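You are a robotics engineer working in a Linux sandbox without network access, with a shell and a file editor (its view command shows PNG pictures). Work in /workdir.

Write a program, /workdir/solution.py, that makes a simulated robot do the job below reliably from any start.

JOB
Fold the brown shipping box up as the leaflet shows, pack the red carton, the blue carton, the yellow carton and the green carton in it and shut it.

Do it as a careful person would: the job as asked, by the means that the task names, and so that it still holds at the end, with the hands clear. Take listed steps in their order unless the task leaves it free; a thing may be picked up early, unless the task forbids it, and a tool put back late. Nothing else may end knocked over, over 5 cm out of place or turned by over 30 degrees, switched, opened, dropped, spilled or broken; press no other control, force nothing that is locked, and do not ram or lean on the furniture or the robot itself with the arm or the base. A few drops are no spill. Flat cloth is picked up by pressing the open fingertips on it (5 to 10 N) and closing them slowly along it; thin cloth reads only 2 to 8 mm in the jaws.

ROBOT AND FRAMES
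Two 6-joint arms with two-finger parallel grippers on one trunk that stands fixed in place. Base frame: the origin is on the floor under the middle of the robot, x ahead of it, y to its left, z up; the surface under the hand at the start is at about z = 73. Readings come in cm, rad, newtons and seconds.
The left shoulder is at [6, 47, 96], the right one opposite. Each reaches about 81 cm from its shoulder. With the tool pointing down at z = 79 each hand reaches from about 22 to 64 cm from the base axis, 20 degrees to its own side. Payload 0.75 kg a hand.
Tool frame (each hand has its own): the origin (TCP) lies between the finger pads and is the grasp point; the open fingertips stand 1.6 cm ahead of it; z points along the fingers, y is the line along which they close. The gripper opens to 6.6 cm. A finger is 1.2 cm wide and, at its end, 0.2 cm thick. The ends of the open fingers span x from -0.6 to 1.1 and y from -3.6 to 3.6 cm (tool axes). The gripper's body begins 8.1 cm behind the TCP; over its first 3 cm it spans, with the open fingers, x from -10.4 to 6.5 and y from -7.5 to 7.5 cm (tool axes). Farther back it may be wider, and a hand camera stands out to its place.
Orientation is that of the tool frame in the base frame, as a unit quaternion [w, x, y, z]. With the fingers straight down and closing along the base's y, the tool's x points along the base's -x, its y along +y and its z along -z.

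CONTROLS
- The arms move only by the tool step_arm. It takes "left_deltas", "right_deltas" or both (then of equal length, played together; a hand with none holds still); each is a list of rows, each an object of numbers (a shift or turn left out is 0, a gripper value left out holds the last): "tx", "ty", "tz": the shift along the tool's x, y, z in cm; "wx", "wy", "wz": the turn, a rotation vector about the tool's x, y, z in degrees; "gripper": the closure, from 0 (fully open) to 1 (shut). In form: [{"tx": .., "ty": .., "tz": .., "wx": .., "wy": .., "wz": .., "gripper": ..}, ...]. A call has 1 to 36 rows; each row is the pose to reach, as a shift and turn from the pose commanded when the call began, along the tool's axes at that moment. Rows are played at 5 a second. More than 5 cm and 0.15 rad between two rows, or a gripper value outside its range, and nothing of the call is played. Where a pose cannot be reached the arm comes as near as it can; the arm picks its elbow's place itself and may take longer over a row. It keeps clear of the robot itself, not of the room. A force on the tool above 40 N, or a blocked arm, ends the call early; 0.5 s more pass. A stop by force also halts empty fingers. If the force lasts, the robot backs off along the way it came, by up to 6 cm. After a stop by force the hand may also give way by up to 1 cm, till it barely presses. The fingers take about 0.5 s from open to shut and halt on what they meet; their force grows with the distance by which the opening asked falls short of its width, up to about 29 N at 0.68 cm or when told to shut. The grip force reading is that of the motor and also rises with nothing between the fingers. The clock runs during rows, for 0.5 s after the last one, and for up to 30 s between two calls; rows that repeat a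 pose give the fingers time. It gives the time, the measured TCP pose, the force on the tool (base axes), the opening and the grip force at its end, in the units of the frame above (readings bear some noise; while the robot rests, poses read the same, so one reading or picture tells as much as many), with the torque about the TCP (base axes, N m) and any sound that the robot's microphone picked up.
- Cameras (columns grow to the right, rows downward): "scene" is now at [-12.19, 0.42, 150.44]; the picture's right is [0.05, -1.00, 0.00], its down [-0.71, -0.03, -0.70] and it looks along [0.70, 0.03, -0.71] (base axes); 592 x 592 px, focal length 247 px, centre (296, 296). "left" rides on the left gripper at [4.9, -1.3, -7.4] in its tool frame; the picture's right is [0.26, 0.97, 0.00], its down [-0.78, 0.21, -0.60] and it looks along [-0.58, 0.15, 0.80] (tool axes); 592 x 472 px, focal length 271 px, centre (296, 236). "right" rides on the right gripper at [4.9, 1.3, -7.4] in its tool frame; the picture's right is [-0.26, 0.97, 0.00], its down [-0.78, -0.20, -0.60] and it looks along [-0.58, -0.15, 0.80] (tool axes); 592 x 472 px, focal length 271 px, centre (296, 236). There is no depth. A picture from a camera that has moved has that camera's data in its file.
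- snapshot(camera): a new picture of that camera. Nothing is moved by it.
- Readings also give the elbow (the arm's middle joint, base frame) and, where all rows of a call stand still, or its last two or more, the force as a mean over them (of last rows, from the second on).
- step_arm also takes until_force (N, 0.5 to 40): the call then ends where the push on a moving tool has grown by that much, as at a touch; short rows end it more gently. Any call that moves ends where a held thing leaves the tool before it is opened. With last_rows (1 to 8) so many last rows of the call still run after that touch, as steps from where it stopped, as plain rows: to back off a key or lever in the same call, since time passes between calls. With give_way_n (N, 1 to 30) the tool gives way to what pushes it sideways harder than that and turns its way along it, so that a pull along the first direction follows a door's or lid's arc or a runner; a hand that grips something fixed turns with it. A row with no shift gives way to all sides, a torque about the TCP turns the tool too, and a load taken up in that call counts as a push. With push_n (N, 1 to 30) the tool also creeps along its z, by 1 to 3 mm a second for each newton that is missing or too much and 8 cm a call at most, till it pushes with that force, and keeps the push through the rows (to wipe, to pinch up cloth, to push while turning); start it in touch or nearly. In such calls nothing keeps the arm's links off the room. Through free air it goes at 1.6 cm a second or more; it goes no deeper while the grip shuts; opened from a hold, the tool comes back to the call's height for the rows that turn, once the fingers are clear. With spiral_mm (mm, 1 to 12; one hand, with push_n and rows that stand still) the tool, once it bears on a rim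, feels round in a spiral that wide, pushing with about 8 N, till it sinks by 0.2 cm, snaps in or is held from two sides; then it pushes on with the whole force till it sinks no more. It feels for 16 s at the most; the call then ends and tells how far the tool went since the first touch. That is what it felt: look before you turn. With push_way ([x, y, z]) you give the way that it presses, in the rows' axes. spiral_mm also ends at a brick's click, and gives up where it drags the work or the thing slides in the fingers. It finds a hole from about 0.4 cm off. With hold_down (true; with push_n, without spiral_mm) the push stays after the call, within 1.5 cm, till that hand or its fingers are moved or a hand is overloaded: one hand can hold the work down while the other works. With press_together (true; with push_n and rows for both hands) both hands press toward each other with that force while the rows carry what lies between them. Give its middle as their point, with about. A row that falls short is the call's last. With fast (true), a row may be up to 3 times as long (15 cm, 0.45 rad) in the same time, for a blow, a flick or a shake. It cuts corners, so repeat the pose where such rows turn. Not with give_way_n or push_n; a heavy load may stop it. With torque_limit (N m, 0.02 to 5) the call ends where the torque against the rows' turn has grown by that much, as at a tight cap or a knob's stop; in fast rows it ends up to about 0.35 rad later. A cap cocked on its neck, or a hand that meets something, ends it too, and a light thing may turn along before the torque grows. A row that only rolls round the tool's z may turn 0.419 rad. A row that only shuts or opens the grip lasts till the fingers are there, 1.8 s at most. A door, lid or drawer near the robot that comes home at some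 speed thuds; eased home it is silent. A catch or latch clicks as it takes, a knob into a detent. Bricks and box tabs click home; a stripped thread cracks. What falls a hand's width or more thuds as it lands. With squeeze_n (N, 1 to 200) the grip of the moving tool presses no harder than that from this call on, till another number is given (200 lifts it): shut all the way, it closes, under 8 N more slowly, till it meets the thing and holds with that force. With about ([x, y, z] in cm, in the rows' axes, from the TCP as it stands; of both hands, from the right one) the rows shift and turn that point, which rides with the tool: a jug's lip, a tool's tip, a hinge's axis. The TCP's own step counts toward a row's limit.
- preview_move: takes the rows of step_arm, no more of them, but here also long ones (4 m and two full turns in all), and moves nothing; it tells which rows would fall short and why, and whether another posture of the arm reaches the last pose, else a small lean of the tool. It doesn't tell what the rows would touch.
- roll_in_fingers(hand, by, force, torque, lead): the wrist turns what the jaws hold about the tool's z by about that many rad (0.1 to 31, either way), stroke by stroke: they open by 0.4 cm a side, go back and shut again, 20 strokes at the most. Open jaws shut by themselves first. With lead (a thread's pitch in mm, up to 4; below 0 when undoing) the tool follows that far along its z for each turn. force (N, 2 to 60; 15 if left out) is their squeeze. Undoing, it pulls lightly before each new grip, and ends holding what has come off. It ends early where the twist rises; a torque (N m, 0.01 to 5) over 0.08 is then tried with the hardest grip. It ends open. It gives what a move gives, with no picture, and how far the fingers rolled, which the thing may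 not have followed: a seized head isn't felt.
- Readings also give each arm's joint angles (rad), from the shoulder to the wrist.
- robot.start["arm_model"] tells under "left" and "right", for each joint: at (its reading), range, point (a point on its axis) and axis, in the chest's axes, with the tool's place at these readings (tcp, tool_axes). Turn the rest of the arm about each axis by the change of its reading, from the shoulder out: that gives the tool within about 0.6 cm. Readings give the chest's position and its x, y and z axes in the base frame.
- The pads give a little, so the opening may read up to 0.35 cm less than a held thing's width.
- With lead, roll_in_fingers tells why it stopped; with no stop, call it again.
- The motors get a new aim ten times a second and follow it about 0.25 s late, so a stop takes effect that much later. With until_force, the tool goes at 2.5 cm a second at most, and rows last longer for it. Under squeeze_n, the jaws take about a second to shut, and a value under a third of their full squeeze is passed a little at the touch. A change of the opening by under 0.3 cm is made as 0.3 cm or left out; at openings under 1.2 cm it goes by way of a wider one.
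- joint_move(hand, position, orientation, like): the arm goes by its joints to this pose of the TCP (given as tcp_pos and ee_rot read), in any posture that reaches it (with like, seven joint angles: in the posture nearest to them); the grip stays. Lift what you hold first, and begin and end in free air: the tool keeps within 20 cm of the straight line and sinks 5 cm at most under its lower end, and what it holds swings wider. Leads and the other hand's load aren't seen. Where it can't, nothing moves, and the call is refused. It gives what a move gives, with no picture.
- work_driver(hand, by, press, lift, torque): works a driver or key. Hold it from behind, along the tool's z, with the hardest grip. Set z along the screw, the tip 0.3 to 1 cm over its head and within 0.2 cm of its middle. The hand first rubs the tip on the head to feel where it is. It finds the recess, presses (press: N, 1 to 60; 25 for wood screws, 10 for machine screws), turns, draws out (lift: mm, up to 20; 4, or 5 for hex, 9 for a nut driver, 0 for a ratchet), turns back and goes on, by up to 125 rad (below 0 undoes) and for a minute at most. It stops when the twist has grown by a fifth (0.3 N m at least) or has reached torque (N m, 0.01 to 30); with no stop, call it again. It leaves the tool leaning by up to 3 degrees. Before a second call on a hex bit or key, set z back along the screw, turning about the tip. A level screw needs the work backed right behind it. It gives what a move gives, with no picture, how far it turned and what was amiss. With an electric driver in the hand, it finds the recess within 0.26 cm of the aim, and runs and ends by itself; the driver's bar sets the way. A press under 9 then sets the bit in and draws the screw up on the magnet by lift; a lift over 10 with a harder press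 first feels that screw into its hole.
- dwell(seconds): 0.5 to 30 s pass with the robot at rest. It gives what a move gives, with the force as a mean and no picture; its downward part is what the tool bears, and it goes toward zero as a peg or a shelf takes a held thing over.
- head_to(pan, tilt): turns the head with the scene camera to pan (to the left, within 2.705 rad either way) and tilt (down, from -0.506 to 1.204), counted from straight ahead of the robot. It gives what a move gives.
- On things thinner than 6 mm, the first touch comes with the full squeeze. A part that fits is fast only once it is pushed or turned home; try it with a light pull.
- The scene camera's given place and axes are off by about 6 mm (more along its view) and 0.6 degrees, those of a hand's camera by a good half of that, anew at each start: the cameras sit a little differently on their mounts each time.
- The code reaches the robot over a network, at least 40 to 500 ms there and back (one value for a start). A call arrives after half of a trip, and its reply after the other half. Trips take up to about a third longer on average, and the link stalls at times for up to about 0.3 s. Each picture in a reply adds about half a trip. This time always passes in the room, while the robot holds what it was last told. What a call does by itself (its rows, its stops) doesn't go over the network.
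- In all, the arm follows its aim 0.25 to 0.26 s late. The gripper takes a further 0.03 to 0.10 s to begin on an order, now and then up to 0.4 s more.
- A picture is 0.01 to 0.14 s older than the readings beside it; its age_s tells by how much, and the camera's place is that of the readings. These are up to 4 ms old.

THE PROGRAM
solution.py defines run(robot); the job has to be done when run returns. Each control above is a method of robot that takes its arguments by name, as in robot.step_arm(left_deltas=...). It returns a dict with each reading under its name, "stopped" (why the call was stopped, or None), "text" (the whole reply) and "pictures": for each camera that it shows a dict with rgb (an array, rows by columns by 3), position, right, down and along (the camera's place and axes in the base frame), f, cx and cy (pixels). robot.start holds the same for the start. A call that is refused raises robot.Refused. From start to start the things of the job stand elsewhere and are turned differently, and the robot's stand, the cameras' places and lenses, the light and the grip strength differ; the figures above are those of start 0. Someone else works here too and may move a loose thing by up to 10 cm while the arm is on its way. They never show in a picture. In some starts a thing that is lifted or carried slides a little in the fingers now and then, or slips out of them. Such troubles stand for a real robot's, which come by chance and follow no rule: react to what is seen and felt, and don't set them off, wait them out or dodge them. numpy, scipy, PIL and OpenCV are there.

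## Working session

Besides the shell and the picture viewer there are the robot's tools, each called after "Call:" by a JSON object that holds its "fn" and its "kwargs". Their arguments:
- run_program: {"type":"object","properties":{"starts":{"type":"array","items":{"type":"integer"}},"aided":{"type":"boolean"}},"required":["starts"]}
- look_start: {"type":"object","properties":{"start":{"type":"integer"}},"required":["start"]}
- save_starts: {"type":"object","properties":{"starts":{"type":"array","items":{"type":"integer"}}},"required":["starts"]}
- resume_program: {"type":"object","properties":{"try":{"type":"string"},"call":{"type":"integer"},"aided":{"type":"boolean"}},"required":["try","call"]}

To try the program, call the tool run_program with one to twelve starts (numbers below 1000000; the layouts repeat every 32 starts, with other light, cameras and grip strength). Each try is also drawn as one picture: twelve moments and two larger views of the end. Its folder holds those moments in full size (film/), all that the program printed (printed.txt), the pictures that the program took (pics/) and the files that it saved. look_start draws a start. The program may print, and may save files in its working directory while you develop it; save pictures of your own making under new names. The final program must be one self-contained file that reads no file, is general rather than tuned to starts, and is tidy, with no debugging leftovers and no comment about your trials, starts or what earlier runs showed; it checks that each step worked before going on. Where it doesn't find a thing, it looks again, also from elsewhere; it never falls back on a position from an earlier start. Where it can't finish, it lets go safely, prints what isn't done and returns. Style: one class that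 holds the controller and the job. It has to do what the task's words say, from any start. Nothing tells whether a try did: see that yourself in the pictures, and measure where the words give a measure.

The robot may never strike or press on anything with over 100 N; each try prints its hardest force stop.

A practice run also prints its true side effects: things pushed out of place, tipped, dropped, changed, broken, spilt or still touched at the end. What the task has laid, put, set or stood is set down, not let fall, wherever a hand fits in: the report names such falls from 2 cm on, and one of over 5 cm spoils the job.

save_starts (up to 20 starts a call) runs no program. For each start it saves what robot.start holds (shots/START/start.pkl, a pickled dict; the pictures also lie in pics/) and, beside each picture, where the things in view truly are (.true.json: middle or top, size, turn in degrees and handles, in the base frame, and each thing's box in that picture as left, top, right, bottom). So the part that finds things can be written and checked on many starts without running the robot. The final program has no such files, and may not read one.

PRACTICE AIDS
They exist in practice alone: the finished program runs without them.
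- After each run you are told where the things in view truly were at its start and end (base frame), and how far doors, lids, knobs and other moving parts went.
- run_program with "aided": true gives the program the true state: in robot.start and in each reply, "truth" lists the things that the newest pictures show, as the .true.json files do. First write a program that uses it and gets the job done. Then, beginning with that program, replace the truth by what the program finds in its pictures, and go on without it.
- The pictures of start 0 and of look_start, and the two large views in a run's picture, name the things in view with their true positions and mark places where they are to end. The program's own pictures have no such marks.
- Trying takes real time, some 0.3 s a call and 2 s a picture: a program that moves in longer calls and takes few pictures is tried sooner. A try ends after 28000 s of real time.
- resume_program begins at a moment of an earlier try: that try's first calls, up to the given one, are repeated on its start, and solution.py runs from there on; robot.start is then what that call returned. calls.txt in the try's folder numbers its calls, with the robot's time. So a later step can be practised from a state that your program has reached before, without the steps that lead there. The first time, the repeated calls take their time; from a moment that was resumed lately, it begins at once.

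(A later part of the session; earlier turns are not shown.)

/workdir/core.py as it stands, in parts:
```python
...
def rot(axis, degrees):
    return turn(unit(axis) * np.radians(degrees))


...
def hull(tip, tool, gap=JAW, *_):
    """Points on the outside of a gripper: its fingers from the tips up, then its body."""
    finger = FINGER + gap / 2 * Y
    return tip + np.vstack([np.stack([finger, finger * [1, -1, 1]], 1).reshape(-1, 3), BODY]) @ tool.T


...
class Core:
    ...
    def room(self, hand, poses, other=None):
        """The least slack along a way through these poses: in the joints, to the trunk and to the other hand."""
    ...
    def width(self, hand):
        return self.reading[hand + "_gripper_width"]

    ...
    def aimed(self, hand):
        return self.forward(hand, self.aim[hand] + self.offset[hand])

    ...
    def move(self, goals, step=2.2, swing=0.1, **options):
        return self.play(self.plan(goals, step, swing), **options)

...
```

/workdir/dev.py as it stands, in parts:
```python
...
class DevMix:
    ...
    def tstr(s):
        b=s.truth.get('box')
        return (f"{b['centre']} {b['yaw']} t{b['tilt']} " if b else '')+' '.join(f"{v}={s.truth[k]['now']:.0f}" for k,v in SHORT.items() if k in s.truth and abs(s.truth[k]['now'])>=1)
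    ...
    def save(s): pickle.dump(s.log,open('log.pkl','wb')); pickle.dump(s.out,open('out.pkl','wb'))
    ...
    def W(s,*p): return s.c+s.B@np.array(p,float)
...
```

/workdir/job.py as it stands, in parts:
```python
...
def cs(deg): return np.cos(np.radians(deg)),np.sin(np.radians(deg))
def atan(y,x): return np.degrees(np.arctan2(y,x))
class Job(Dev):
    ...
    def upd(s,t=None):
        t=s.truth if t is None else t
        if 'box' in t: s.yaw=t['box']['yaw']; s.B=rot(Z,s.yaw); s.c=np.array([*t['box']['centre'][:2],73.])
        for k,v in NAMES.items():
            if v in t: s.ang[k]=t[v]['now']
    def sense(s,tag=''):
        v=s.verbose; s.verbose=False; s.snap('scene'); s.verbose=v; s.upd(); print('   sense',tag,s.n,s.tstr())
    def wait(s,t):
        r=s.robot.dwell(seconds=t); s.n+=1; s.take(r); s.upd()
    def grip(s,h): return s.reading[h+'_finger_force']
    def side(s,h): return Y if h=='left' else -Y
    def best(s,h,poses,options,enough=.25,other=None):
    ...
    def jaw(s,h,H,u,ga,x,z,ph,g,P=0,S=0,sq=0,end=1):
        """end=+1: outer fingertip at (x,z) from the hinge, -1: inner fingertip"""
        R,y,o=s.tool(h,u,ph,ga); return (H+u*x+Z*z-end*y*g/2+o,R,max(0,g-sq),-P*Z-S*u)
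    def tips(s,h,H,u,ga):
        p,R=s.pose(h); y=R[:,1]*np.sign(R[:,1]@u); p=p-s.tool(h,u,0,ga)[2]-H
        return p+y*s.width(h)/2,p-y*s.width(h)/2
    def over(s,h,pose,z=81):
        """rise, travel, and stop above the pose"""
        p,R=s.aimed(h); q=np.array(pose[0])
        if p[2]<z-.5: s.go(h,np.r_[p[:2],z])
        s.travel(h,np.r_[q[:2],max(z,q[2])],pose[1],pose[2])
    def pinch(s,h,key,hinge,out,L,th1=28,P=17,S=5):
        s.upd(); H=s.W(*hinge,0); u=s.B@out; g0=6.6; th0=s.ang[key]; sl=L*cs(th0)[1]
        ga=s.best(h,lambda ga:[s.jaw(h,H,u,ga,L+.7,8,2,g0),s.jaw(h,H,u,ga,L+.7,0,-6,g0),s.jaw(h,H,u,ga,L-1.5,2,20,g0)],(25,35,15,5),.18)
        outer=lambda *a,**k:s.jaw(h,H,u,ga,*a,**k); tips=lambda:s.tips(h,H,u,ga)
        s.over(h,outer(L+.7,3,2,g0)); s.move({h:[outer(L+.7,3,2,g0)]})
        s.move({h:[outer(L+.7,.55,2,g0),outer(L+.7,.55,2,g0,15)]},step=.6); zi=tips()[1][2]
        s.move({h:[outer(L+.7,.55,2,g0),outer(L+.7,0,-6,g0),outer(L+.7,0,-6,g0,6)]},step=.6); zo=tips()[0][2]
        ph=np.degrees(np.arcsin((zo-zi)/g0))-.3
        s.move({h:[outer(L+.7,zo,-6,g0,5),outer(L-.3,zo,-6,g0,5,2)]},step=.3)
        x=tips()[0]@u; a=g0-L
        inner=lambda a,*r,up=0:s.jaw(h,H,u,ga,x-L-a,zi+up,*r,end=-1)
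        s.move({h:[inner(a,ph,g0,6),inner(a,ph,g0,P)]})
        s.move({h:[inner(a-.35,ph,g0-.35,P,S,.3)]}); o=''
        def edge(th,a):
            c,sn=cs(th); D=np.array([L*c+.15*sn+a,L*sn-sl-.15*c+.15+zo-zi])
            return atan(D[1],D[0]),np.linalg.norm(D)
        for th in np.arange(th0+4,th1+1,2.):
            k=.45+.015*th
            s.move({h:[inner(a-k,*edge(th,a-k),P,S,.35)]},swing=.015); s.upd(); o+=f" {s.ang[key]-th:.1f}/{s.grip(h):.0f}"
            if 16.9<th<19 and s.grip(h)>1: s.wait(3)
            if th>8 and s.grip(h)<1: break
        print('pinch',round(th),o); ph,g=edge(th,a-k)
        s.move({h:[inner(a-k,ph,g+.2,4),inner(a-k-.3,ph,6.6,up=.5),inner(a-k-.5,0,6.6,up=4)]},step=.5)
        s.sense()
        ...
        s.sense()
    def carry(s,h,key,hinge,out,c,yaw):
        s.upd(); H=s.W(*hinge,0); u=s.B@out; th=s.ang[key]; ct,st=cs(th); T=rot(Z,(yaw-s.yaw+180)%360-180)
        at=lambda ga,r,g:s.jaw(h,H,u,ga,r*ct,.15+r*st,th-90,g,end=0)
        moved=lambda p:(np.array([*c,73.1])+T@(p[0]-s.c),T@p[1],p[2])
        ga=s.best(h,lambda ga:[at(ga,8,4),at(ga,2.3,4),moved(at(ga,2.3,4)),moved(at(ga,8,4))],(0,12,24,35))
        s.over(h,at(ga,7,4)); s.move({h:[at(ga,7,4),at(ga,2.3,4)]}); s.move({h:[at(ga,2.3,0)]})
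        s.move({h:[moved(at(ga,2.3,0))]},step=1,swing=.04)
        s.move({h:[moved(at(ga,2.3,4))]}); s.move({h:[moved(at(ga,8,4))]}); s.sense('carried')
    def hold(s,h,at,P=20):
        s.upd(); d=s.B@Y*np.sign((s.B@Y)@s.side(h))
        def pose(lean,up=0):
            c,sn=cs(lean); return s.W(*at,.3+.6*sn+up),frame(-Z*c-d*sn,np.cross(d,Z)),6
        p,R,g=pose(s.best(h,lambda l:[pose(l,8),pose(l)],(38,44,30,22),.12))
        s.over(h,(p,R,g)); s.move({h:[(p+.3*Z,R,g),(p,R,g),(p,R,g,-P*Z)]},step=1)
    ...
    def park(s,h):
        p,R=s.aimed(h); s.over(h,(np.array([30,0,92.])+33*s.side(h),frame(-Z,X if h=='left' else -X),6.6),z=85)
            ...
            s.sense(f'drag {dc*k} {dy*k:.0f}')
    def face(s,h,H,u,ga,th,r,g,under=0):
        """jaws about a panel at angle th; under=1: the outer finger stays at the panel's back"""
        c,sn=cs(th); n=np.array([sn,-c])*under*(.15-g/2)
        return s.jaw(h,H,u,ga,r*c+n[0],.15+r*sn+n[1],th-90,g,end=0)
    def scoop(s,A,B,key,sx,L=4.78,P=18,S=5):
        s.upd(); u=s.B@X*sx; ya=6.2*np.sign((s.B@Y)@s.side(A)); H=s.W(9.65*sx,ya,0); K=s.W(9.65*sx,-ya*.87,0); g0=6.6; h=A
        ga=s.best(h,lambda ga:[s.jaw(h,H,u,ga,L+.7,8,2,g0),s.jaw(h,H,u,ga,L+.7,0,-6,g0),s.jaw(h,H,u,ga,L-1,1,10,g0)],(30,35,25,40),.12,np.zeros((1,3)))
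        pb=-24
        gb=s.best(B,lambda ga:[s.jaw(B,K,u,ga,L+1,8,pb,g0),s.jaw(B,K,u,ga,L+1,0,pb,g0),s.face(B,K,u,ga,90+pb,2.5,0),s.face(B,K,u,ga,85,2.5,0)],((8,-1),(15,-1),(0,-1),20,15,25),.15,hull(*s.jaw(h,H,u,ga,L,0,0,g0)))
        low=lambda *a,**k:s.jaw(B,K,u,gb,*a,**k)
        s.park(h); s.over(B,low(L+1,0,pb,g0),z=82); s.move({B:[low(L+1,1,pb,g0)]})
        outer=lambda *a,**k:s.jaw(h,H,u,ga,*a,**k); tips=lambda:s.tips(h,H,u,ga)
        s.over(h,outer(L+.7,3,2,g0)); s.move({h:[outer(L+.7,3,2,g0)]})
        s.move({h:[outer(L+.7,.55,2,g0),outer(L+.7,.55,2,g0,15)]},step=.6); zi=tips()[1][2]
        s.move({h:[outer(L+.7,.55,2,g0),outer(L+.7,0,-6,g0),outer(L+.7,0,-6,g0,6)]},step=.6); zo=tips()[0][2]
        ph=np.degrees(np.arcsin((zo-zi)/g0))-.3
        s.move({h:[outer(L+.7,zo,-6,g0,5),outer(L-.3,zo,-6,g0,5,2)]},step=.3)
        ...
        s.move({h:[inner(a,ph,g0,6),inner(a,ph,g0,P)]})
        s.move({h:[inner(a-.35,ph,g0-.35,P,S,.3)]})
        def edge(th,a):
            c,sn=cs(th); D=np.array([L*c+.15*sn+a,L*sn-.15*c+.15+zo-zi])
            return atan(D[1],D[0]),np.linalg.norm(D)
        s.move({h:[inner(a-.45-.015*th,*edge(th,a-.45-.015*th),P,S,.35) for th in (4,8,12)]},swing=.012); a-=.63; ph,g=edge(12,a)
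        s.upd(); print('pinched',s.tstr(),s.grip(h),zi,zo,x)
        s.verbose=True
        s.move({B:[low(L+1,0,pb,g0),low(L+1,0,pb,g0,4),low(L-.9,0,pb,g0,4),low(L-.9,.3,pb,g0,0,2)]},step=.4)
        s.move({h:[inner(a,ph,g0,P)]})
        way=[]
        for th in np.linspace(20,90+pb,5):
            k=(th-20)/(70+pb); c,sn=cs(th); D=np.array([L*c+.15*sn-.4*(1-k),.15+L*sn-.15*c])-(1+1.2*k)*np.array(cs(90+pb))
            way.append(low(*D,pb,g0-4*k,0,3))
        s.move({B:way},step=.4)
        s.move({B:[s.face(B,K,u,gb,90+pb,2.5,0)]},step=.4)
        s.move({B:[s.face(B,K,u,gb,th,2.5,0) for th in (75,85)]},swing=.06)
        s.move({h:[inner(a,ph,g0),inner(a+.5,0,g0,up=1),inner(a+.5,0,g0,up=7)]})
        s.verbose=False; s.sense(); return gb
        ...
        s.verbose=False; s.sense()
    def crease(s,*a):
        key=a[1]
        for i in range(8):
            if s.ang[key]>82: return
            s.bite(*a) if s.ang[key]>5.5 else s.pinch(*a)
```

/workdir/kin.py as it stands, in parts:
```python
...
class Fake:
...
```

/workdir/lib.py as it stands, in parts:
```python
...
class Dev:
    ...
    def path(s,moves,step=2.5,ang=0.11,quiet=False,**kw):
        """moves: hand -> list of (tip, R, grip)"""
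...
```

```bash
cd /workdir && python - <<'E'
s=open('job.py').read()
s=s.replace("pb=-24","pb=-13").replace("((8,-1),(15,-1),(0,-1),20,15,25),.15,hull","(22,26,19,35),.15,hull").replace("(30,35,25,40),.12,np","(35,30,40),.12,np")
a=s.index("        s.move({B:[low(L+1,0,pb,g0),"); b=s.index("        s.move({h:[inner(a,ph,g0),inner(a+.5")
s=s[:a]+'''        s.move({B:[low(L+1,0,pb,g0),low(L+1,0,pb,g0,4),low(L-.7,0,pb,g0,4),low(L-.7,0,pb,g0,1,7)]},step=.4)
        s.move({h:[inner(a,ph,g0,P)]})
        def back(th):
            k=(th-12)/(78+pb); c,sn=cs(th); D=np.array([L*c+.15*sn-.4*(1-k),.15+L*sn-.15*c])-(1+1.2*k**4)*np.array(cs(90+pb))
            return low(*D,pb,g0-4*k,0,7-5*k)
        for th in (25,45,90+pb): s.move({B:[back(t) for t in (th-12,th-6,th)]},step=.3)
        s.move({B:[s.face(B,K,u,gb,90+pb,2.5,0)]},step=.4)
'''+s[b:]
open('job.py','w').write(s)
E
```

```text
(no output)
```

Call:
{"fn": "resume_program", "kwargs": {"try": "034_start0", "call": 10, "aided": true}}

```text
start 0: the program crashed; ended at 70 s after 22 calls; force stops 0; side effects: none; picture: runs/037_start0/film.png
truly, at the start (base frame, cm): brown shipping box middle [43.1, 3.1, 73.1], turned 161.0 degrees; red carton middle [51.0, 33.5, 74.2], turned -124.0 degrees; brown shipping box inside top [43.1, 3.0, 73.3], turned 161.0 degrees; blue carton middle [40.9, 43.4, 74.2], turned 110.0 degrees; yellow carton middle [37.6, -35.3, 73.9], turned 110.0 degrees; green carton middle [61.9, -40.6, 74.1], turned -74.0 degrees; brown shipping box lid middle [36.3, -16.4, 73.1], turned to 0.0 degrees (shut 90.0, open 0.0); brown shipping box back wall middle [39.6, -6.9, 73.1], turned to -0.0 degrees (shut 90.0, open 0.0); brown shipping box left lid wing middle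 [46.6, -20.3, 73.1], turned to 0.0 degrees (shut 90.0, open 0.0); brown shipping box right front ear middle [35.3, 17.2, 73.1], turned to -0.0 degrees (shut 90.0, open 0.0); brown shipping box lid flap middle [33.1, -25.4, 73.1], turned to 0.0 degrees (shut 90.0, open 0.0); brown shipping box left back ear middle [51.0, -10.8, 73.1], turned to 0.0 degrees (shut 90.0, open 0.0); brown shipping box right lid wing middle [25.8, -13.0, 73.1], turned to 0.0 degrees (shut 90.0, open 0.0); brown shipping box wall top middle [47.5, 15.7, 73.1], turned to -0.0 degrees (shut 90.0, open 0.0); brown shipping box front wall middle [46.6, 13.1, 73.1], turned to -0.0 degrees (shut 90.0, open 0.0); brown shipping box inner wall middle [48.4, 18.2, 73.1], turned to -0.0 degrees (shut 90.0, open 0.0)
truly, at the end (base frame, cm): brown shipping box middle [43.8, 3.5, 73.1], turned -176.0 degrees; brown shipping box inside top [43.8, 3.3, 73.3], turned -176.0 degrees; blue carton middle [40.9, 43.4, 74.2], turned 110.0 degrees; yellow carton middle [37.6, -35.3, 73.9], turned 110.0 degrees; green carton middle [61.9, -40.6, 74.1], turned -74.0 degrees; brown shipping box right side middle [31.8, 2.5, 73.2], turned to 0.6 degrees (shut 90.0, open 0.0); brown shipping box right back ear middle [32.6, -8.0, 73.2], turned to -0.0 degrees (shut 90.0, open 0.0); brown shipping box right front ear middle [31.0, 13.2, 73.2], turned to 0.1 degrees (shut 90.0, open 0.0); brown shipping box front wall middle [43.0, 14.0, 73.2], turned to 0.1 degrees (shut 90.0, open 0.0); brown shipping box wall top middle [42.8, 16.7, 73.2], turned to 0.2 degrees (shut 90.0, open 0.0); brown shipping box inner wall middle [42.6, 19.4, 73.2], turned to 0.1 degrees (shut 90.0, open 0.0); brown shipping box back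 wall middle [44.6, -7.1, 73.1], turned to 0.0 degrees (shut 90.0, open 0.0); brown shipping box lid middle [45.4, -17.1, 73.1], turned to -0.0 degrees (shut 90.0, open 0.0); brown shipping box left front ear middle [55.0, 15.1, 73.2], turned to 0.1 degrees (shut 90.0, open 0.0); brown shipping box left side middle [55.9, 4.4, 73.2], turned to 0.1 degrees (shut 90.0, open 0.0); brown shipping box left back ear middle [56.6, -6.1, 73.2], turned to 0.0 degrees (shut 90.0, open 0.0)
truly, parts that move: brown shipping box lid turns from 90 (shut) to 0 (open) degrees: 0 at the start, 0 to 0.1 on the way, -0 at the end; brown shipping box back wall turns from 90 (shut) to 0 (open) degrees: -0 at the start, -0.2 to -0 on the way, 0 at the end; brown shipping box left lid wing turns from 90 (shut) to 0 (open) degrees: 0 at the start, 0 to 0.3 on the way, 0.3 at the end; brown shipping box right front ear turns from 90 (shut) to 0 (open) degrees: -0 at the start, -0 to 0.1 on the way, 0.1 at the end; brown shipping box lid flap turns from 90 (shut) to 0 (open) degrees: 0 at the start, 0 to 0.5 on the way, 0.5 at the end; brown shipping box left back ear turns from 90 (shut) to 0 (open) degrees: 0 at the start, 0 to 0 on the way, 0 at the end; brown shipping box right lid wing turns from 90 (shut) to 0 (open) degrees: 0 at the start, 0 to 0.7 on the way, 0.7 at the end; brown shipping box wall top turns from 90 (shut) to 0 (open) degrees: -0 at the start, -0 to 0.2 on the way, 0.2 at the end
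   option 35 [0.27]
   option 22 [0.19]
pinched [43.3, 2.7, 73.1] -180.0 t0 sR=11 12.3 0.41910760920457124 0.27563025686218856 4.656305638331859
#24 R[10.32  5.43  1.09] e[-0.65  0.15  0.12] F[5. 5. 2.] w6.6/0 | [43.7, 2.9, 73.2] -179.0 t0 sR=10
#25 L[11.54 -6.7   1.16] e[-0.62 -0.4  -0.07] F[-6.  3.  5.] w6.6/0 | [44.0, 3.2, 73.2] -177.0 t0 
#26 R[10.13  5.34  2.25] e[-1.    0.06  0.32] F[-3. -4. -3.] w5.9/0 | [44.1, 3.4, 73.2] -176.0 t0 
#27 R[10.23  5.4   3.3 ] e[-0.69  0.12  0.2 ] F[ 0.  0. -3.] w4.6/0 | [44.0, 3.5, 73.2] -176.0 t0 
#28 R[9.15 5.29 3.46] e[-0.42  0.04  0.32] F[4. 5. 1.] w2.7/0 | [44.0, 3.5, 73.1] -176.0 t0 
#29 R[10.62  5.43  2.82] e[-0.05  0.15  0.01] F[-4. -5. -3.] w0.0/23 | [44.0, 3.5, 73.1] -176.0 t0 
#30 L[11.75 -6.31  8.01] e[ 0.01 -0.01  0.25] F[ 0.  1. -3.] w6.6/0 | [43.8, 3.5, 73.1] -176.0 t0 
   sense  31 [43.8, 3.5, 73.1] -176.0 t0 
  !! 32  ["right hand out of reach, approached as far as the arm can: row 7 (row 7: the arm would meet the robot's body; short by 0.8 cm and 0.0 rad)"]
Traceback (most recent call last):
  File "solution.py", line 7, in run
    d.carried('right',(38.5,5),180)
    ~~~~~~~~~^^^^^^^^^^^^^^^^^^^^^^
  File "/workdir/job.py", line 184, in carried
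    s.go(h,np.array([*c,73])+T@(p-s.c),T@R,step=1,swing=.04); s.sense('carried')
    ~~~~^^^^^^^^^^^^^^^^^^^^^^^^^^^^^^^^^^^^^^^^^^^^^^^^^^^^
  File "/workdir/core.py", line 262, in go
    return self.move({hand: [(tip, self.aimed(hand)[1] if tool is None else tool, gap, push)]}, **options)
           ~~~~~~~~~^^^^^^^^^^^^^^^^^^^^^^^^^^^^^^^^^^^^^^^^^^^^^^^^^^^^^^^^^^^^^^^^^^^^^^^^^^^^^^^^^^^^^^
  File "/workdir/core.py", line 259, in move
    return self.play(self.plan(goals, step, swing), **options)
           ~~~~~~~~~^^^^^^^^^^^^^^^^^^^^^^^^^^^^^^^^^^^^^^^^^^
  File "/workdir/core.py", line 251, in play
    raise Failure("a pose was out of reach")
core.Failure: a pose was out of reach
```

```bash
cd /workdir
python - <<'E'
s=open('job.py').read()
a=s.index("    def pinch("); b=s.index("    def carry(")
s=s[:a]+'''    def pinch(s,h,H,u,ga,L,top=12.5,P=18,S=5):
        """lifts a flat wall a little; gives the way to let go"""
        g0=6.6; outer=lambda *a,**k:s.jaw(h,H,u,ga,*a,**k); tips=lambda:s.tips(h,H,u,ga)
        s.over(h,outer(L+.7,3,2,g0))
        s.move({h:[outer(L+.7,2,2,g0)]},squeeze_n=200)
        s.move({h:[outer(L+.7,.55,2,g0),outer(L+.7,.55,2,g0,15)]},step=.6); zi=tips()[1][2]
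        s.move({h:[outer(L+.7,.55,2,g0),outer(L+.7,0,-6,g0),outer(L+.7,0,-6,g0,6)]},step=.6); zo=tips()[0][2]
        ph=np.degrees(np.arcsin((zo-zi)/g0))-.3
        s.move({h:[outer(L+.7,zo,-6,g0,5),outer(L-.3,zo,-6,g0,5,2)]},step=.3)
        x=tips()[0]@u; a=g0-L
        inner=lambda a,*r,up=0:s.jaw(h,H,u,ga,x-L-a,zi+up,*r,end=-1)
        s.move({h:[inner(a,ph,g0,6),inner(a,ph,g0,P)]})
        s.move({h:[inner(a-.35,ph,g0-.35,P,S,.3)]})
        def edge(th):
            b=a-.45-.015*th; c,sn=cs(th); D=np.array([L*c+.15*sn+b,L*sn-.15*c+.15+zo-zi])
            return b,atan(D[1],D[0]),np.linalg.norm(D)
        s.move({h:[inner(*edge(th),P,S,.35) for th in (4,8,top)]},swing=.012); a,ph,g=edge(top)
        s.upd(); print('pinched',s.tstr(),s.grip(h),np.array([zi,zo,x]))
        return [inner(a,ph,g+.2,4),inner(a,ph,g0,up=.5),inner(a-.5,0,g0,up=3),inner(a-.5,0,g0,up=8)]
    def bite_path(s,L,th0,top,most,clear=.7):
        c0,s0=cs(th0); E=L*c0+.15*s0; a=min(3,6.6-E-clear); sl=L*s0-.25
        def at(th):
            c,sn=cs(th); D=np.array([L*c+.15*sn+a,L*sn-.15*c-.15])
            stuck=atan(D[1],D[0])-np.degrees(np.arcsin(min(1,sl/np.linalg.norm(D))))
            ph=min(most,max(stuck,th-75)); cp,sp=cs(ph)
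            g=D@[cp,sp]-.07*(D@[-sp,cp]) if th-ph<86 else (.15+a*sn+.15*c)/(sn*cp-c*sp)
            return ph,g,stuck
        end=th0
        while end<top and (at(end+1)[2]<most or end-most>47): end+=1
        return a,[(th,*at(th)[:2]) for th in np.linspace(th0,end,9)]
    def bite(s,h,key,hinge,out,L,top=140,P=16,S=4,th0=None,helper=None,other=None):
        s.upd(); H=s.W(*hinge,0); u=s.B@out; th0=th0 or s.ang[key]
        def poses(o):
            a,way=s.bite_path(L,th0,top,o[1])
            return [s.jaw(h,H,u,o[0],-a,8,0,6.6,end=-1)]+[s.jaw(h,H,u,o[0],-a-.6*(ph>9),.3,ph,g,end=-1) for th,ph,g in way[::4]]
        ga,most=s.best(h,poses,[(ga,m) for m in (42,32) for ga in ((12,24,35,0) if helper is None else (30,35,24))],.14,other)
        a,way=s.bite_path(L,th0,top,most); _,ph,g=way[0]; g0=min(6.6,g+1.3)
        inner=lambda *r,up=0,dx=0:s.jaw(h,H,u,ga,dx-a,.3+up,*r,end=-1)
        s.over(h,inner(ph,g0)); s.move({h:[inner(ph,g0,up=L*cs(th0)[1]+1),inner(ph,g0,up=.6)]},step=1.2,squeeze_n=9)
        if helper: leave,moved=helper(); H=H+moved
        s.move({h:[inner(ph,g0,up=.2),inner(ph,g0,P)]},step=.5)
        s.move({h:[inner(ph,g,P,S,.9)]*3})
        if helper: s.move(leave,step=1)
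        o=f'bite {th0:.0f} a={a:.1f}'
        for th,ph,g in way:
            s.move({h:[inner(ph,g,P,S,np.interp(th,(50,90),(.9,.3)))]},swing=.025); s.upd()
            o+=f' {th:.0f}:{s.ang[key]:.0f}/{s.grip(h):.0f}/{s.width(h)-g:.1f}/a{-(s.tips(h,s.W(*hinge,0),u,ga)[1]@u):.1f}'
        s.wait(2); print(o,'held',s.ang[key])
        s.move({h:[inner(ph,min(6.6,g+1.5),6),inner(ph-5,6.6,2),inner(ph/2,6.6,up=.5,dx=.3),inner(0,6.6,up=2,dx=.8),inner(0,6.6,up=6,dx=.8)]},step=.6,squeeze_n=200)
        s.sense()
    def relay(s,A,B,key,sx,L=4.78):
        s.upd(); u=s.B@X*sx; ya=5.8*np.sign((s.B@Y)@s.side(A)); H=s.W(9.65*sx,ya,0); h=A; g0=6.6
        ga=s.best(h,lambda ga:[s.jaw(h,H,u,ga,L+.7,8,2,g0),s.jaw(h,H,u,ga,L+.7,0,-6,g0),s.jaw(h,H,u,ga,L-1,1,10,g0)],(30,35,40),.14,np.zeros((1,3)))
        def helper():
            c=s.c; return {A:s.pinch(A,H,u,ga,L)},-.3*u
        s.bite(B,key,(9.65*sx,-ya),X*sx,L,th0=12,helper=helper,other=hull(*s.jaw(h,H,u,ga,L,0,0,g0)))
'''+s[b:]
a=s.index("    def face("); b=s.index("    def crease(")
s=s[:a]+s[b:]
open('job.py','w').write(s)
E
cat > solution.py <<'E'
import sys; sys.path.insert(0,'/workdir')
from job import *
def run(robot):
    d=Job(robot,'034_start0')
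    try:
        d.park('right')
        near=('left','sR',(9.65,-5),X); far=('left','sL',(-9.65,-5),-X)
        d.relay('right','left','sR',1); d.park('right')
        for i in range(2):
            if 12<d.ang['sR']<70: d.bite(*near,4.78)
        d.carry(*near,(38,1),180)
        d.relay('right','left','sL',-1); d.park('right')
        for i in range(2):
            if 12<d.ang['sL']<70: d.bite(*far,4.78)
    finally: d.save()
E
```

```text
(no output)
```

Call:
{"fn": "resume_program", "kwargs": {"try": "034_start0", "call": 10, "aided": true}}

```text
start 0: the program crashed; ended at 209 s after 96 calls; force stops 0; side effects: none; picture: runs/038_start0/film.png
truly, at the start (base frame, cm): brown shipping box middle [43.1, 3.1, 73.1], turned 161.0 degrees; red carton middle [51.0, 33.5, 74.2], turned -124.0 degrees; brown shipping box inside top [43.1, 3.0, 73.3], turned 161.0 degrees; blue carton middle [40.9, 43.4, 74.2], turned 110.0 degrees; yellow carton middle [37.6, -35.3, 73.9], turned 110.0 degrees; green carton middle [61.9, -40.6, 74.1], turned -74.0 degrees; brown shipping box lid middle [36.3, -16.4, 73.1], turned to 0.0 degrees (shut 90.0, open 0.0); brown shipping box back wall middle [39.6, -6.9, 73.1], turned to -0.0 degrees (shut 90.0, open 0.0); brown shipping box left lid wing middle [46.6, -20.3, 73.1], turned to 0.0 degrees (shut 90.0, open 0.0); brown shipping box right front ear middle [35.3, 17.2, 73.1], turned to -0.0 degrees (shut 90.0, open 0.0); brown shipping box lid flap middle [33.1, -25.4, 73.1], turned to 0.0 degrees (shut 90.0, open 0.0); brown shipping box left back ear middle [51.0, -10.8, 73.1], turned to 0.0 degrees (shut 90.0, open 0.0); brown shipping box right lid wing middle [25.8, -13.0, 73.1],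 turned to 0.0 degrees (shut 90.0, open 0.0); brown shipping box wall top middle [47.5, 15.7, 73.1], turned to -0.0 degrees (shut 90.0, open 0.0); brown shipping box front wall middle [46.6, 13.1, 73.1], turned to -0.0 degrees (shut 90.0, open 0.0); brown shipping box inner wall middle [48.4, 18.2, 73.1], turned to -0.0 degrees (shut 90.0, open 0.0)
truly, at the end (base frame, cm): brown shipping box middle [36.8, 1.5, 73.1], turned 179.0 degrees; red carton middle [51.0, 33.5, 74.2], turned -124.0 degrees; brown shipping box inside top [36.8, 1.3, 73.3], turned 179.0 degrees; blue carton middle [40.9, 43.4, 74.2], turned 110.0 degrees; yellow carton middle [37.6, -35.3, 73.9], turned 110.0 degrees; green carton middle [61.9, -40.6, 74.1], turned -74.0 degrees; brown shipping box left front ear middle [48.8, 12.1, 74.1], turned to 0.2 degrees (shut 90.0, open 0.0); brown shipping box left side middle [48.7, 1.3, 74.1], turned to 24.2 degrees (shut 90.0, open 0.0); brown shipping box left back ear middle [48.5, -9.2, 74.1], turned to 0.3 degrees (shut 90.0, open 0.0); brown shipping box front wall middle [36.9, 12.0, 73.2], turned to 0.2 degrees (shut 90.0, open 0.0); brown shipping box wall top middle [36.9, 14.8, 73.2], turned to 0.2 degrees (shut 90.0, open 0.0); brown shipping box inner wall middle [37.0, 17.5, 73.2], turned to 0.1 degrees (shut 90.0, open 0.0); brown shipping box left lid wing middle [47.6, -19.6, 73.2], turned to 0.3 degrees (shut 90.0, open 0.0); brown shipping box back wall middle [36.7, -9.1, 73.1], turned to -0.0 degrees (shut 90.0, open 0.0); brown shipping box lid middle [36.6, -19.2, 73.1], turned to 0.0 degrees (shut 90.0, open 0.0); brown shipping box right front ear middle [26.6, 12.3, 75.5], turned to -4.3 degrees (shut 90.0, open 0.0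)
truly, parts that move: brown shipping box lid turns from 90 (shut) to 0 (open) degrees: 0 at the start, -0.3 to 0.1 on the way, 0 at the end; brown shipping box back wall turns from 90 (shut) to 0 (open) degrees: -0 at the start, -0.1 to 0.3 on the way, -0 at the end; brown shipping box left lid wing turns from 90 (shut) to 0 (open) degrees: 0 at the start, 0 to 0.3 on the way, 0.3 at the end; brown shipping box right front ear turns from 90 (shut) to 0 (open) degrees: -0 at the start, -17.8 to 0.1 on the way, -4.3 at the end; brown shipping box lid flap turns from 90 (shut) to 0 (open) degrees: 0 at the start, 0 to 0.5 on the way, 0.5 at the end; brown shipping box left back ear turns from 90 (shut) to 0 (open) degrees: 0 at the start, 0 to 0.3 on the way, 0.3 at the end; brown shipping box right lid wing turns from 90 (shut) to 0 (open) degrees: 0 at the start, 0 to 0.7 on the way, 0.6 at the end; brown shipping box wall top turns from 90 (shut) to 0 (open) degrees: -0 at the start, -0 to 0.2 on the way, 0.2 at the end
a0.7 held 55.5
   sense  38 [44.3, 2.8, 73.1] -179.0 t0 sR=29
   option (24, 42) [0.13 0.22]
bite 29 a=1.6 29:29/7/0.1/a1.6 36:37/8/0.0/a1.7 43:44/6/0.0/a1.6 50:53/7/-0.1/a1.6 57:60/6/-0.2/a1.6 64:68/7/-0.4/a1.5 71:70/3/-0.6/a0.9 78:77/0/-0.5/a1.1 86:84/0/-0.4/a1.0 held 83.7
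   sense  57 [45.2, 2.7, 73.2] -177.0 t0 sR=46
   option (35, 42) [0.02 0.14 0.2 ]
bite 46 a=2.5 46:64/3/-1.0/a2.8 58:72/1/-0.7/a2.8 70:82/0/-0.6/a2.9 81:91/0/-0.5/a2.9 93:101/0/-0.4/a3.0 105:110/0/-0.2/a3.0 117:124/0/-0.3/a3.1 128:136/6/-0.1/a3.0 140:140/7/0.1/a2.9 held 142.7
   sense  74 [45.5, 2.3, 73.1] -177.0 t0 sR=81 feR=-4 beR=-4
   option 12 [0.24 0.28]
   sense carried 82 [38.5, 1.2, 73.2] -180.0 t0 sR=80 feR=-4 beR=-4
   option 35 [0.12 0.14]
   option (24, 42) [-8.97 -0.78  0.02 -0.92 -1.5   0.02]
pinched [37.8, 1.3, 73.1] 179.0 t0 sR=80 sL=11 beR=-4 10.1 [0.51 0.33 4.72]
bite 12 a=1.2 12:9/8/-0.7/a0.6 18:14/7/-0.7/a0.6 25:20/7/-0.7/a0.7 32:25/6/-0.7/a0.8 38:30/5/-0.9/a0.4 44:35/4/-0.8/a0.5 51:41/4/-0.7/a0.6 58:45/2/-0.7/a0.2 64:50/2/-0.6/a0.3 held 49.7
  !! 106  ["left hand out of reach, approached as far as the arm can: row 5 (row 5: the arm can't take that pose from this posture; short by 1.1 cm and 0.052 rad)"]
Traceback (most recent call last):
  File "solution.py", line 12, in run
    d.relay('right','left','sL',-1); d.park('right')
    ~~~~~~~^^^^^^^^^^^^^^^^^^^^^^^^
  File "/workdir/job.py", line 102, in relay
    s.bite(B,key,(9.65*sx,-ya),X*sx,L,th0=12,helper=helper,other=hull(*s.jaw(h,H,u,ga,L,0,0,g0)))
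    ~~~~~~^^^^^^^^^^^^^^^^^^^^^^^^^^^^^^^^^^^^^^^^^^^^^^^^^^^^^^^^^^^^^^^^^^^^^^^^^^^^^^^^^^^^^^^
  File "/workdir/job.py", line 95, in bite
    s.move({h:[inner(ph,min(6.6,g+1.5),6),inner(ph-5,6.6,2),inner(ph/2,6.6,up=.5,dx=.3),inner(0,6.6,up=2,dx=.8),inner(0,6.6,up=6,dx=.8)]},step=.6,squeeze_n=200)
    ~~~~~~^^^^^^^^^^^^^^^^^^^^^^^^^^^^^^^^^^^^^^^^^^^^^^^^^^^^^^^^^^^^^^^^^^^^^^^^^^^^^^^^^^^^^^^^^^^^^^^^^^^^^^^^^^^^^^^^^^^^^^^^^^^^^^^^^^^^^^^^^^^^^^^^^^^^^^
  File "/workdir/core.py", line 259, in move
    return self.play(self.plan(goals, step, swing), **options)
           ~~~~~~~~~^^^^^^^^^^^^^^^^^^^^^^^^^^^^^^^^^^^^^^^^^^
  File "/workdir/core.py", line 251, in play
    raise Failure("a pose was out of reach")
core.Failure: a pose was out of reach
```

```bash
cd /workdir
python - <<'E'
s=open('job.py').read()
a=s.index("    def carry("); b=s.index("    def hold(")
s=s[:a]+'''    def take_wall(s,h,key,sx,y,c,yaw,extra=None):
        s.upd(); H=s.W(9.65*sx,y,0); u=s.B@X*sx; th=s.ang[key]; ct,st=cs(th); T=rot(Z,(yaw-s.yaw+180)%360-180)
        at=lambda ga,r,g:s.jaw(h,H,u,ga,r*ct,.15+r*st,th-90,g,end=0)
        moved=lambda p:(np.array([*c,73.05])+T@(p[0]-s.c),T@p[1],p[2])
        ga=s.best(h,lambda ga:[at(ga,8,4),at(ga,2,4),moved(at(ga,2,4)),moved(at(ga,8,4))],(12,20,0,35),.18)
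        s.over(h,at(ga,7,4)); s.move({h:[at(ga,7,4),at(ga,2,4)]},squeeze_n=200); s.move({h:[at(ga,2,0)]})
        s.move({h:[moved(at(ga,2,0))]},step=1,swing=.04); s.sense('carried')
    def leave_wall(s,h):
        p,R=s.aimed(h); s.move({h:[(p,R,4)]}); s.move({h:[(p-6*R[:,2],R,4)]}); s.sense()
    def heave(s,A,B,sx,top=54):
        """A holds the other side wall flat, B lifts the base by the wall that it grips"""
        s.upd(); u=-s.B@X*sx; ya=4*np.sign((s.B@Y)@s.side(A)); H=s.W(-9.65*sx,ya,0)
        at=lambda ga,up=0,P=0:s.jaw(A,H,u,ga,2.2,.3+up,0,0,P,end=0)
        ga=s.best(A,lambda ga:[at(ga,8),at(ga)],(25,15,35),.2)
        s.over(A,at(ga)); s.move({A:[at(ga,.5),at(ga),at(ga,0,18)]},step=1)
        p,R=s.aimed(B); ax=np.cross(Z,u); O=H+.1*Z; K=p-2*Z
        def lifted(al):
            T=rot(ax,al); T2=rot(ax,al*.7); return O+T@(K-O)+T2@(p-K),T2@R,0
        print('room',s.room(B,[lifted(a) for a in (0,25,top)],hull(*at(ga))))
        s.verbose=True
        for al in (15,30,top): s.move({B:[lifted(a) for a in (al-10,al-5,al)]},step=.8)
        s.wait(3); s.sense('top')
        s.move({B:[lifted(a) for a in np.linspace(top,27,4)]},step=1)
        s.move({A:[at(ga),at(ga,4),at(ga,8)],B:[lifted(25),lifted(12),lifted(0)]},step=1)
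        s.verbose=False; s.sense()
'''+s[b:]
open('job.py','w').write(s)
E
cat > solution.py <<'E'
import sys; sys.path.insert(0,'/workdir')
from job import *
def run(robot):
    d=Job(robot,'038_start0')
    try:
        far=('left','sL',(-9.65,-5),-X)
        d.park('left'); d.take_wall('right','sR',1,4.5,(38.5,7),180)
        d.heave('left','right',1)
        for i in range(3):
            if 12<d.ang['sL']<72: d.bite(*far,4.78)
        d.leave_wall('right')
    finally: d.save()
E
```

```text
(no output)
```

Call:
{"fn": "resume_program", "kwargs": {"try": "038_start0", "call": 74, "aided": true}}

```text
start 0: the program crashed; ended at 173 s after 11 calls; force stops 0; side effects: spares parcel right side is still touched; spares parcel left side is still touched; picture: runs/039_start0/film.png
truly, at the start (base frame, cm): brown shipping box middle [43.1, 3.1, 73.1], turned 161.0 degrees; red carton middle [51.0, 33.5, 74.2], turned -124.0 degrees; brown shipping box inside top [43.1, 3.0, 73.3], turned 161.0 degrees; blue carton middle [40.9, 43.4, 74.2], turned 110.0 degrees; yellow carton middle [37.6, -35.3, 73.9], turned 110.0 degrees; green carton middle [61.9, -40.6, 74.1], turned -74.0 degrees; brown shipping box lid middle [36.3, -16.4, 73.1], turned to 0.0 degrees (shut 90.0, open 0.0); brown shipping box back wall middle [39.6, -6.9, 73.1], turned to -0.0 degrees (shut 90.0, open 0.0); brown shipping box left lid wing middle [46.6, -20.3, 73.1], turned to 0.0 degrees (shut 90.0, open 0.0); brown shipping box right front ear middle [35.3, 17.2, 73.1], turned to -0.0 degrees (shut 90.0, open 0.0); brown shipping box lid flap middle [33.1, -25.4, 73.1], turned to 0.0 degrees (shut 90.0, open 0.0); brown shipping box left back ear middle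 [51.0, -10.8, 73.1], turned to 0.0 degrees (shut 90.0, open 0.0); brown shipping box right lid wing middle [25.8, -13.0, 73.1], turned to 0.0 degrees (shut 90.0, open 0.0); brown shipping box wall top middle [47.5, 15.7, 73.1], turned to -0.0 degrees (shut 90.0, open 0.0); brown shipping box front wall middle [46.6, 13.1, 73.1], turned to -0.0 degrees (shut 90.0, open 0.0); brown shipping box inner wall middle [48.4, 18.2, 73.1], turned to -0.0 degrees (shut 90.0, open 0.0)
truly, at the end (base frame, cm): brown shipping box middle [39.9, 6.9, 78.0], turned -180.0 degrees; red carton middle [51.0, 33.5, 74.2], turned -124.0 degrees; brown shipping box inside top [40.0, 6.8, 78.2], turned -180.0 degrees; blue carton middle [40.9, 43.4, 74.2], turned 110.0 degrees; yellow carton middle [37.6, -35.3, 73.9], turned 110.0 degrees; green carton middle [61.9, -40.6, 74.1], turned -74.0 degrees; brown shipping box left side middle [50.7, 7.0, 73.2], turned to 29.1 degrees (shut 90.0, open 0.0); brown shipping box right side middle [32.0, 6.9, 85.2], turned to 72.6 degrees (shut 90.0, open 0.0); brown shipping box right back ear middle [31.9, -3.6, 85.2], turned to -4.3 degrees (shut 90.0, open 0.0); brown shipping box left front ear middle [50.6, 17.7, 73.2], turned to 1.2 degrees (shut 90.0, open 0.0); brown shipping box back wall middle [40.1, -3.6, 78.4], turned to 7.8 degrees (shut 90.0, open 0.0); brown shipping box front wall middle [39.9, 17.5, 78.0], turned to 0.6 degrees (shut 90.0, open 0.0); brown shipping box left back ear middle [50.7, -3.6, 73.3], turned to 0.2 degrees (shut 90.0, open 0.0); brown shipping box wall top middle [39.9, 20.3, 78.0], turned to 0.2 degrees (shut 90.0, open 0.0); brown shipping box right front ear middle [31.8, 17.7, 85.2], turned to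 -4.3 degrees (shut 90.0, open 0.0); brown shipping box right lid wing middle [31.5, -13.8, 85.5], turned to 0.6 degrees (shut 90.0, open 0.0)
truly, parts that move: brown shipping box lid turns from 90 (shut) to 0 (open) degrees: 0 at the start, -0.1 to 0.1 on the way, 0.1 at the end; brown shipping box back wall turns from 90 (shut) to 0 (open) degrees: -0 at the start, -0.1 to 7.8 on the way, 7.8 at the end; brown shipping box left lid wing turns from 90 (shut) to 0 (open) degrees: 0 at the start, 0 to 0.3 on the way, 0.3 at the end; brown shipping box right front ear turns from 90 (shut) to 0 (open) degrees: -0 at the start, -17.8 to 0.1 on the way, -4.3 at the end; brown shipping box lid flap turns from 90 (shut) to 0 (open) degrees: 0 at the start, 0 to 0.5 on the way, 0.5 at the end; brown shipping box left back ear turns from 90 (shut) to 0 (open) degrees: 0 at the start, 0 to 0.2 on the way, 0.2 at the end; brown shipping box right lid wing turns from 90 (shut) to 0 (open) degrees: 0 at the start, 0 to 0.7 on the way, 0.6 at the end; brown shipping box wall top turns from 90 (shut) to 0 (open) degrees: -0 at the start, -0 to 0.2 on the way, 0.2 at the end
   option 0 [0.17 0.15 0.21]
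   sense carried 81 [38.6, 6.9, 73.3] -180.0 t0 sR=81 feR=-4 beR=-4
   option 25 [0.29]
room -30.381817510568183
#84 R[8.81 4.53 7.03] e[-0.19  0.13 -0.21] F[ 2.  8. -2.] w0.2/29 | [39.0, 6.9, 75.7] -180.0 t15 sR=76 sL=15 feR=-4 beR=-4 bw=4
#85 R[ 6.53  4.47 11.6 ] e[-0.13  0.07 -0.29] F[ 7. 10. -3.] w0.2/29 | [39.9, 6.9, 78.0] -180.0 t30 sR=73 sL=29 feR=-4 feL=1 beR=-4 bw=8
Traceback (most recent call last):
  File "solution.py", line 8, in run
    d.heave('left','right',1)
    ~~~~~~~^^^^^^^^^^^^^^^^^^
  File "/workdir/job.py", line 123, in heave
    for al in (15,30,top): s.move({B:[lifted(a) for a in (al-10,al-5,al)]},step=.8)
                           ~~~~~~^^^^^^^^^^^^^^^^^^^^^^^^^^^^^^^^^^^^^^^^^^^^^^^^^^
  File "/workdir/core.py", line 259, in move
    return self.play(self.plan(goals, step, swing), **options)
                     ~~~~~~~~~^^^^^^^^^^^^^^^^^^^^
  File "/workdir/core.py", line 218, in plan
    raise Failure(f"the {h} hand cannot reach {np.round(p0 + u * (p1 - p0), 1)} {q[h]}")
core.Failure: the right hand cannot reach [33.3  2.5 86.5] [ 0.98  1.18  0.25  0.25  1.95 -0.52]
```

```bash
cd /workdir && cat > t9.py <<'E'
import sys,pickle; from job import *
from kin import Fake
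d=Job(Fake()); d.B=rot(Z,180); d.ang={k:0 for k in NAMES}
L=4.78; h='right'
for cx,cy in ((38.5,7),(38.5,4),(40,5)):
    d.c=np.array([cx,cy,73.]); u=d.B@X; K=d.W(9.65,5.5,0); O=d.W(-9.65,0,.1); ax=np.cross(Z,-u)
    for ratio in (0.3,.5,.7):
        o=[]
        for ga in (15,25,35,42):
            p,R,*_=d.jaw(h,K,u,ga,0,2,-5,0,end=0)
            def lifted(al):
                T=rot(ax,al); T2=rot(ax,al*ratio); return O+T@(K-O)+T2@(p-K),T2@R,0
            o.append([round(d.room(h,[lifted(a) for a in (0,20,top)]),2) for top in (40,52)])
        print(cx,cy,ratio,o)
    H=d.W(-9.65,-5,0)
    for th0 in (20,46):
        a,way=d.bite_path(L,th0,140,42)
        print('  far bite',th0,round(way[-1][0]),[round(d.room('left',[d.jaw('left',H,-u,g,-a,8,0,6.6,end=-1)]+[d.jaw('left',H,-u,g,-a-.6*(ph>9),.3,ph,gg,end=-1) for th,ph,gg in way[::4]]),2) for g in (0,6,12,18,24,35)])
E
python t9.py | sed 's/np.float64//g'
```

```text
38.5 7 0.3 [[(0.39), (0.39)], [(0.34), (0.34)], [(0.2), (0.2)], [(0.26), (0.26)]]
38.5 7 0.5 [[(0.39), (0.25)], [(0.34), (0.34)], [(0.2), (0.2)], [(0.26), (0.26)]]
38.5 7 0.7 [[(0.32), (-22.5)], [(0.34), (0.27)], [(0.2), (0.2)], [(0.26), (0.26)]]
  far bite 20 73 [(0.18), (0.24), (0.23), (0.07), (-0.71), (-1.79)]
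  far bite 46 140 [(0.22), (0.27), (0.22), (0.1), (-8.34), (-5.51)]
38.5 4 0.3 [[(0.4), (0.4)], [(0.29), (0.29)], [(0.21), (0.21)], [(0.3), (0.3)]]
38.5 4 0.5 [[(0.4), (0.39)], [(0.29), (0.29)], [(0.21), (0.21)], [(0.3), (0.3)]]
38.5 4 0.7 [[(0.4), (0.21)], [(0.29), (0.29)], [(0.21), (0.21)], [(0.3), (0.3)]]
  far bite 20 73 [(0.09), (0.16), (0.21), (0.14), (-0.33), (-1.11)]
  far bite 46 140 [(0.14), (0.2), (0.25), (0.13), (0.06), (-5.5)]
40 5 0.3 [[(0.49), (0.44)], [(0.33), (0.33)], [(0.23), (0.23)], [(0.3), (0.3)]]
40 5 0.5 [[(0.45), (0.28)], [(0.33), (0.33)], [(0.23), (0.23)], [(0.3), (0.3)]]
40 5 0.7 [[(0.35), (-42.71)], [(0.33), (0.28)], [(0.23), (0.23)], [(0.3), (0.3)]]
  far bite 20 73 [(0.06), (0.13), (0.19), (0.13), (0.0), (-0.1)]
  far bite 46 140 [(0.12), (0.18), (0.23), (0.11), (0.04), (-4.62)]
```

```bash
cd /workdir && python - <<'E'
s=open('job.py').read()
s=s.replace("(12,20,0,35),.18)","(22,26,18,42),.14)").replace("al*.7","al*.6").replace("((12,24,35,0) if helper","((12,6,24,35,0) if helper").replace("],.14,other)","],.2,other)")
open('job.py','w').write(s)
E
sed -i 's/4.5,(38.5,7),180/5,(39,6.5),180/' solution.py
```

```text
(no output)
```

Call:
{"fn": "resume_program", "kwargs": {"try": "038_start0", "call": 74, "aided": true}}

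```text
start 0: the program ran to its end; ended at 254 s after 53 calls; force stops 0; side effects: none; picture: runs/040_start0/film.png
truly, at the start (base frame, cm): brown shipping box middle [43.1, 3.1, 73.1], turned 161.0 degrees; red carton middle [51.0, 33.5, 74.2], turned -124.0 degrees; brown shipping box inside top [43.1, 3.0, 73.3], turned 161.0 degrees; blue carton middle [40.9, 43.4, 74.2], turned 110.0 degrees; yellow carton middle [37.6, -35.3, 73.9], turned 110.0 degrees; green carton middle [61.9, -40.6, 74.1], turned -74.0 degrees; brown shipping box lid middle [36.3, -16.4, 73.1], turned to 0.0 degrees (shut 90.0, open 0.0); brown shipping box back wall middle [39.6, -6.9, 73.1], turned to -0.0 degrees (shut 90.0, open 0.0); brown shipping box left lid wing middle [46.6, -20.3, 73.1], turned to 0.0 degrees (shut 90.0, open 0.0); brown shipping box right front ear middle [35.3, 17.2, 73.1], turned to -0.0 degrees (shut 90.0, open 0.0); brown shipping box lid flap middle [33.1, -25.4, 73.1], turned to 0.0 degrees (shut 90.0, open 0.0); brown shipping box left back ear middle [51.0, -10.8, 73.1], turned to 0.0 degrees (shut 90.0, open 0.0); brown shipping box right lid wing middle [25.8, -13.0, 73.1], turned to 0.0 degrees (shut 90.0, open 0.0); brown shipping box wall top middle [47.5, 15.7, 73.1], turned to -0.0 degrees (shut 90.0, open 0.0); brown shipping box front wall middle [46.6, 13.1, 73.1], turned to -0.0 degrees (shut 90.0, open 0.0); brown shipping box inner wall middle [48.4, 18.2, 73.1], turned to -0.0 degrees (shut 90.0, open 0.0)
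truly, at the end (base frame, cm): brown shipping box middle [38.6, 6.6, 73.1], turned -179.0 degrees; red carton middle [51.0, 33.5, 74.2], turned -124.0 degrees; brown shipping box inside top [38.6, 6.4, 73.3], turned -179.0 degrees; blue carton middle [40.9, 43.4, 74.2], turned 110.0 degrees; yellow carton middle [37.6, -35.3, 73.9], turned 110.0 degrees; green carton middle [61.9, -40.6, 74.1], turned -74.0 degrees; brown shipping box right back ear middle [28.6, -4.1, 75.5], turned to -4.2 degrees (shut 90.0, open 0.0); brown shipping box left side middle [48.7, 6.8, 75.5], turned to 78.3 degrees (shut 90.0, open 0.0); brown shipping box left front ear middle [48.6, 17.5, 75.5], turned to -0.4 degrees (shut 90.0, open 0.0); brown shipping box right side middle [28.6, 6.4, 75.5], turned to 81.2 degrees (shut 90.0, open 0.0); brown shipping box back wall middle [38.8, -4.0, 73.2], turned to 0.0 degrees (shut 90.0, open 0.0); brown shipping box front wall middle [38.4, 17.2, 73.2], turned to 0.0 degrees (shut 90.0, open 0.0); brown shipping box right lid wing middle [27.9, -14.5, 73.2], turned to 0.6 degrees (shut 90.0, open 0.0); brown shipping box left back ear middle [48.9, -3.7, 75.5], turned to -0.4 degrees (shut 90.0, open 0.0); brown shipping box wall top middle [38.4, 19.9, 73.2], turned to 0.1 degrees (shut 90.0, open 0.0); brown shipping box inner wall middle [38.3, 22.6, 73.2], turned to 0.1 degrees (shut 90.0, open 0.0)
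truly, parts that move: brown shipping box lid turns from 90 (shut) to 0 (open) degrees: 0 at the start, 0 to 0 on the way, -0 at the end; brown shipping box back wall turns from 90 (shut) to 0 (open) degrees: -0 at the start, -0.3 to 12.9 on the way, 0 at the end; brown shipping box left lid wing turns from 90 (shut) to 0 (open) degrees: 0 at the start, 0 to 0 on the way, 0 at the end; brown shipping box right front ear turns from 90 (shut) to 0 (open) degrees: -0 at the start, -4.3 to -0 on the way, -4.2 at the end; brown shipping box lid flap turns from 90 (shut) to 0 (open) degrees: 0 at the start, 0 to 0.5 on the way, 0.5 at the end; brown shipping box left back ear turns from 90 (shut) to 0 (open) degrees: 0 at the start, -6.1 to 0.3 on the way, -0.4 at the end; brown shipping box right lid wing turns from 90 (shut) to 0 (open) degrees: 0 at the start, 0 to 0.6 on the way, 0.6 at the end; brown shipping box wall top turns from 90 (shut) to 0 (open) degrees: -0 at the start, -0 to 0.2 on the way, 0.1 at the end
   option 22 [0.25]
   sense carried 81 [39.1, 6.2, 73.2] 180.0 t0 sR=81 feR=-4 beR=-4
   option 25 [0.27]
room 0.2506197399422927
#84 R[8.88 4.72 7.32] e[-0.15  0.02 -0.15] F[-1. -1. -6.] w0.2/28 | [39.4, 6.2, 75.6] -180.0 t14 sR=76 sL=14 feR=-4 beR=-4 bw=4
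#85 R[ 6.71  4.84 11.76] e[ 0.03  0.14 -0.37] F[ 4.  4. -2.] w0.2/29 | [40.4, 6.1, 77.9] -180.0 t29 sR=70 sL=28 feR=-4 beR=-4 bw=8
#86 R[ 1.18  4.34 17.79] e[ 0.54 -0.36 -0.15] F[ 8.  4. -1.] w0.2/29 | [42.8, 6.3, 81.0] 178.0 t52 sR=64 sL=50 feL=2 beR=-4 fw=2 bw=13
   sense top 88 [42.8, 6.3, 81.0] 178.0 t51 sR=64 sL=50 feL=2 beR=-4 fw=2 bw=13
#89 R[10.64  5.38 10.99] e[-0.13  0.2  -0.26] F[-6. -9. -2.] w0.2/29 | [40.2, 6.1, 77.4] -180.0 t26 sR=72 sL=26 feR=-4 feL=2 beR=-4 fw=2 bw=6
#90 L[-7.88 -4.19  8.18] e[ 0.13 -0.01 -0.37] F[-1.  0. -3.] w0.0/22 R[13.51  5.35  2.41] e[-0.11  0.07  0.01] F[-0. -0.  6.] w0.2/29 | [38.9, 6.3, 73.2] -180.0 t0 sR=82 sL=22 feR=-4 feL=1 beR=-4 fw=1
   sense  91 [38.9, 6.3, 73.2] -180.0 t0 sR=82 sL=22 feR=-4 feL=1 beR=-4 fw=1
   option (12, 42) [0.24]
bite 22 a=1.4 22:22/7/-0.1/a1.5 29:29/7/-0.4/a1.3 36:34/6/-0.9/a0.8 42:39/5/-0.8/a0.8 49:45/3/-0.7/a0.8 56:51/1/-0.7/a0.8 62:58/0/-0.6/a0.8 69:63/4/-0.7/a0.6 76:68/2/-0.6/a0.7 held 68.7
   sense  107 [38.6, 6.6, 73.1] -179.0 t0 sR=82 sL=37 feR=-4 feL=1 beR=-4
   option (12, 42) [0.24]
bite 37 a=2.0 37:47/2/-0.6/a2.3 50:62/0/-0.9/a2.2 63:74/0/-0.9/a2.3 76:82/0/-0.5/a2.4 89:93/0/-0.4/a2.2 102:107/0/-0.6/a2.2 115:119/0/-0.6/a2.1 128:134/3/-0.4/a2.0 141:136/7/-0.2/a2.0 held 137.5
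   sense  124 [38.6, 6.6, 73.1] -179.0 t0 sR=82 sL=78 feR=-4 beR=-4
   sense  127 [38.6, 6.6, 73.1] -179.0 t0 sR=81 sL=78 beR=-4
```

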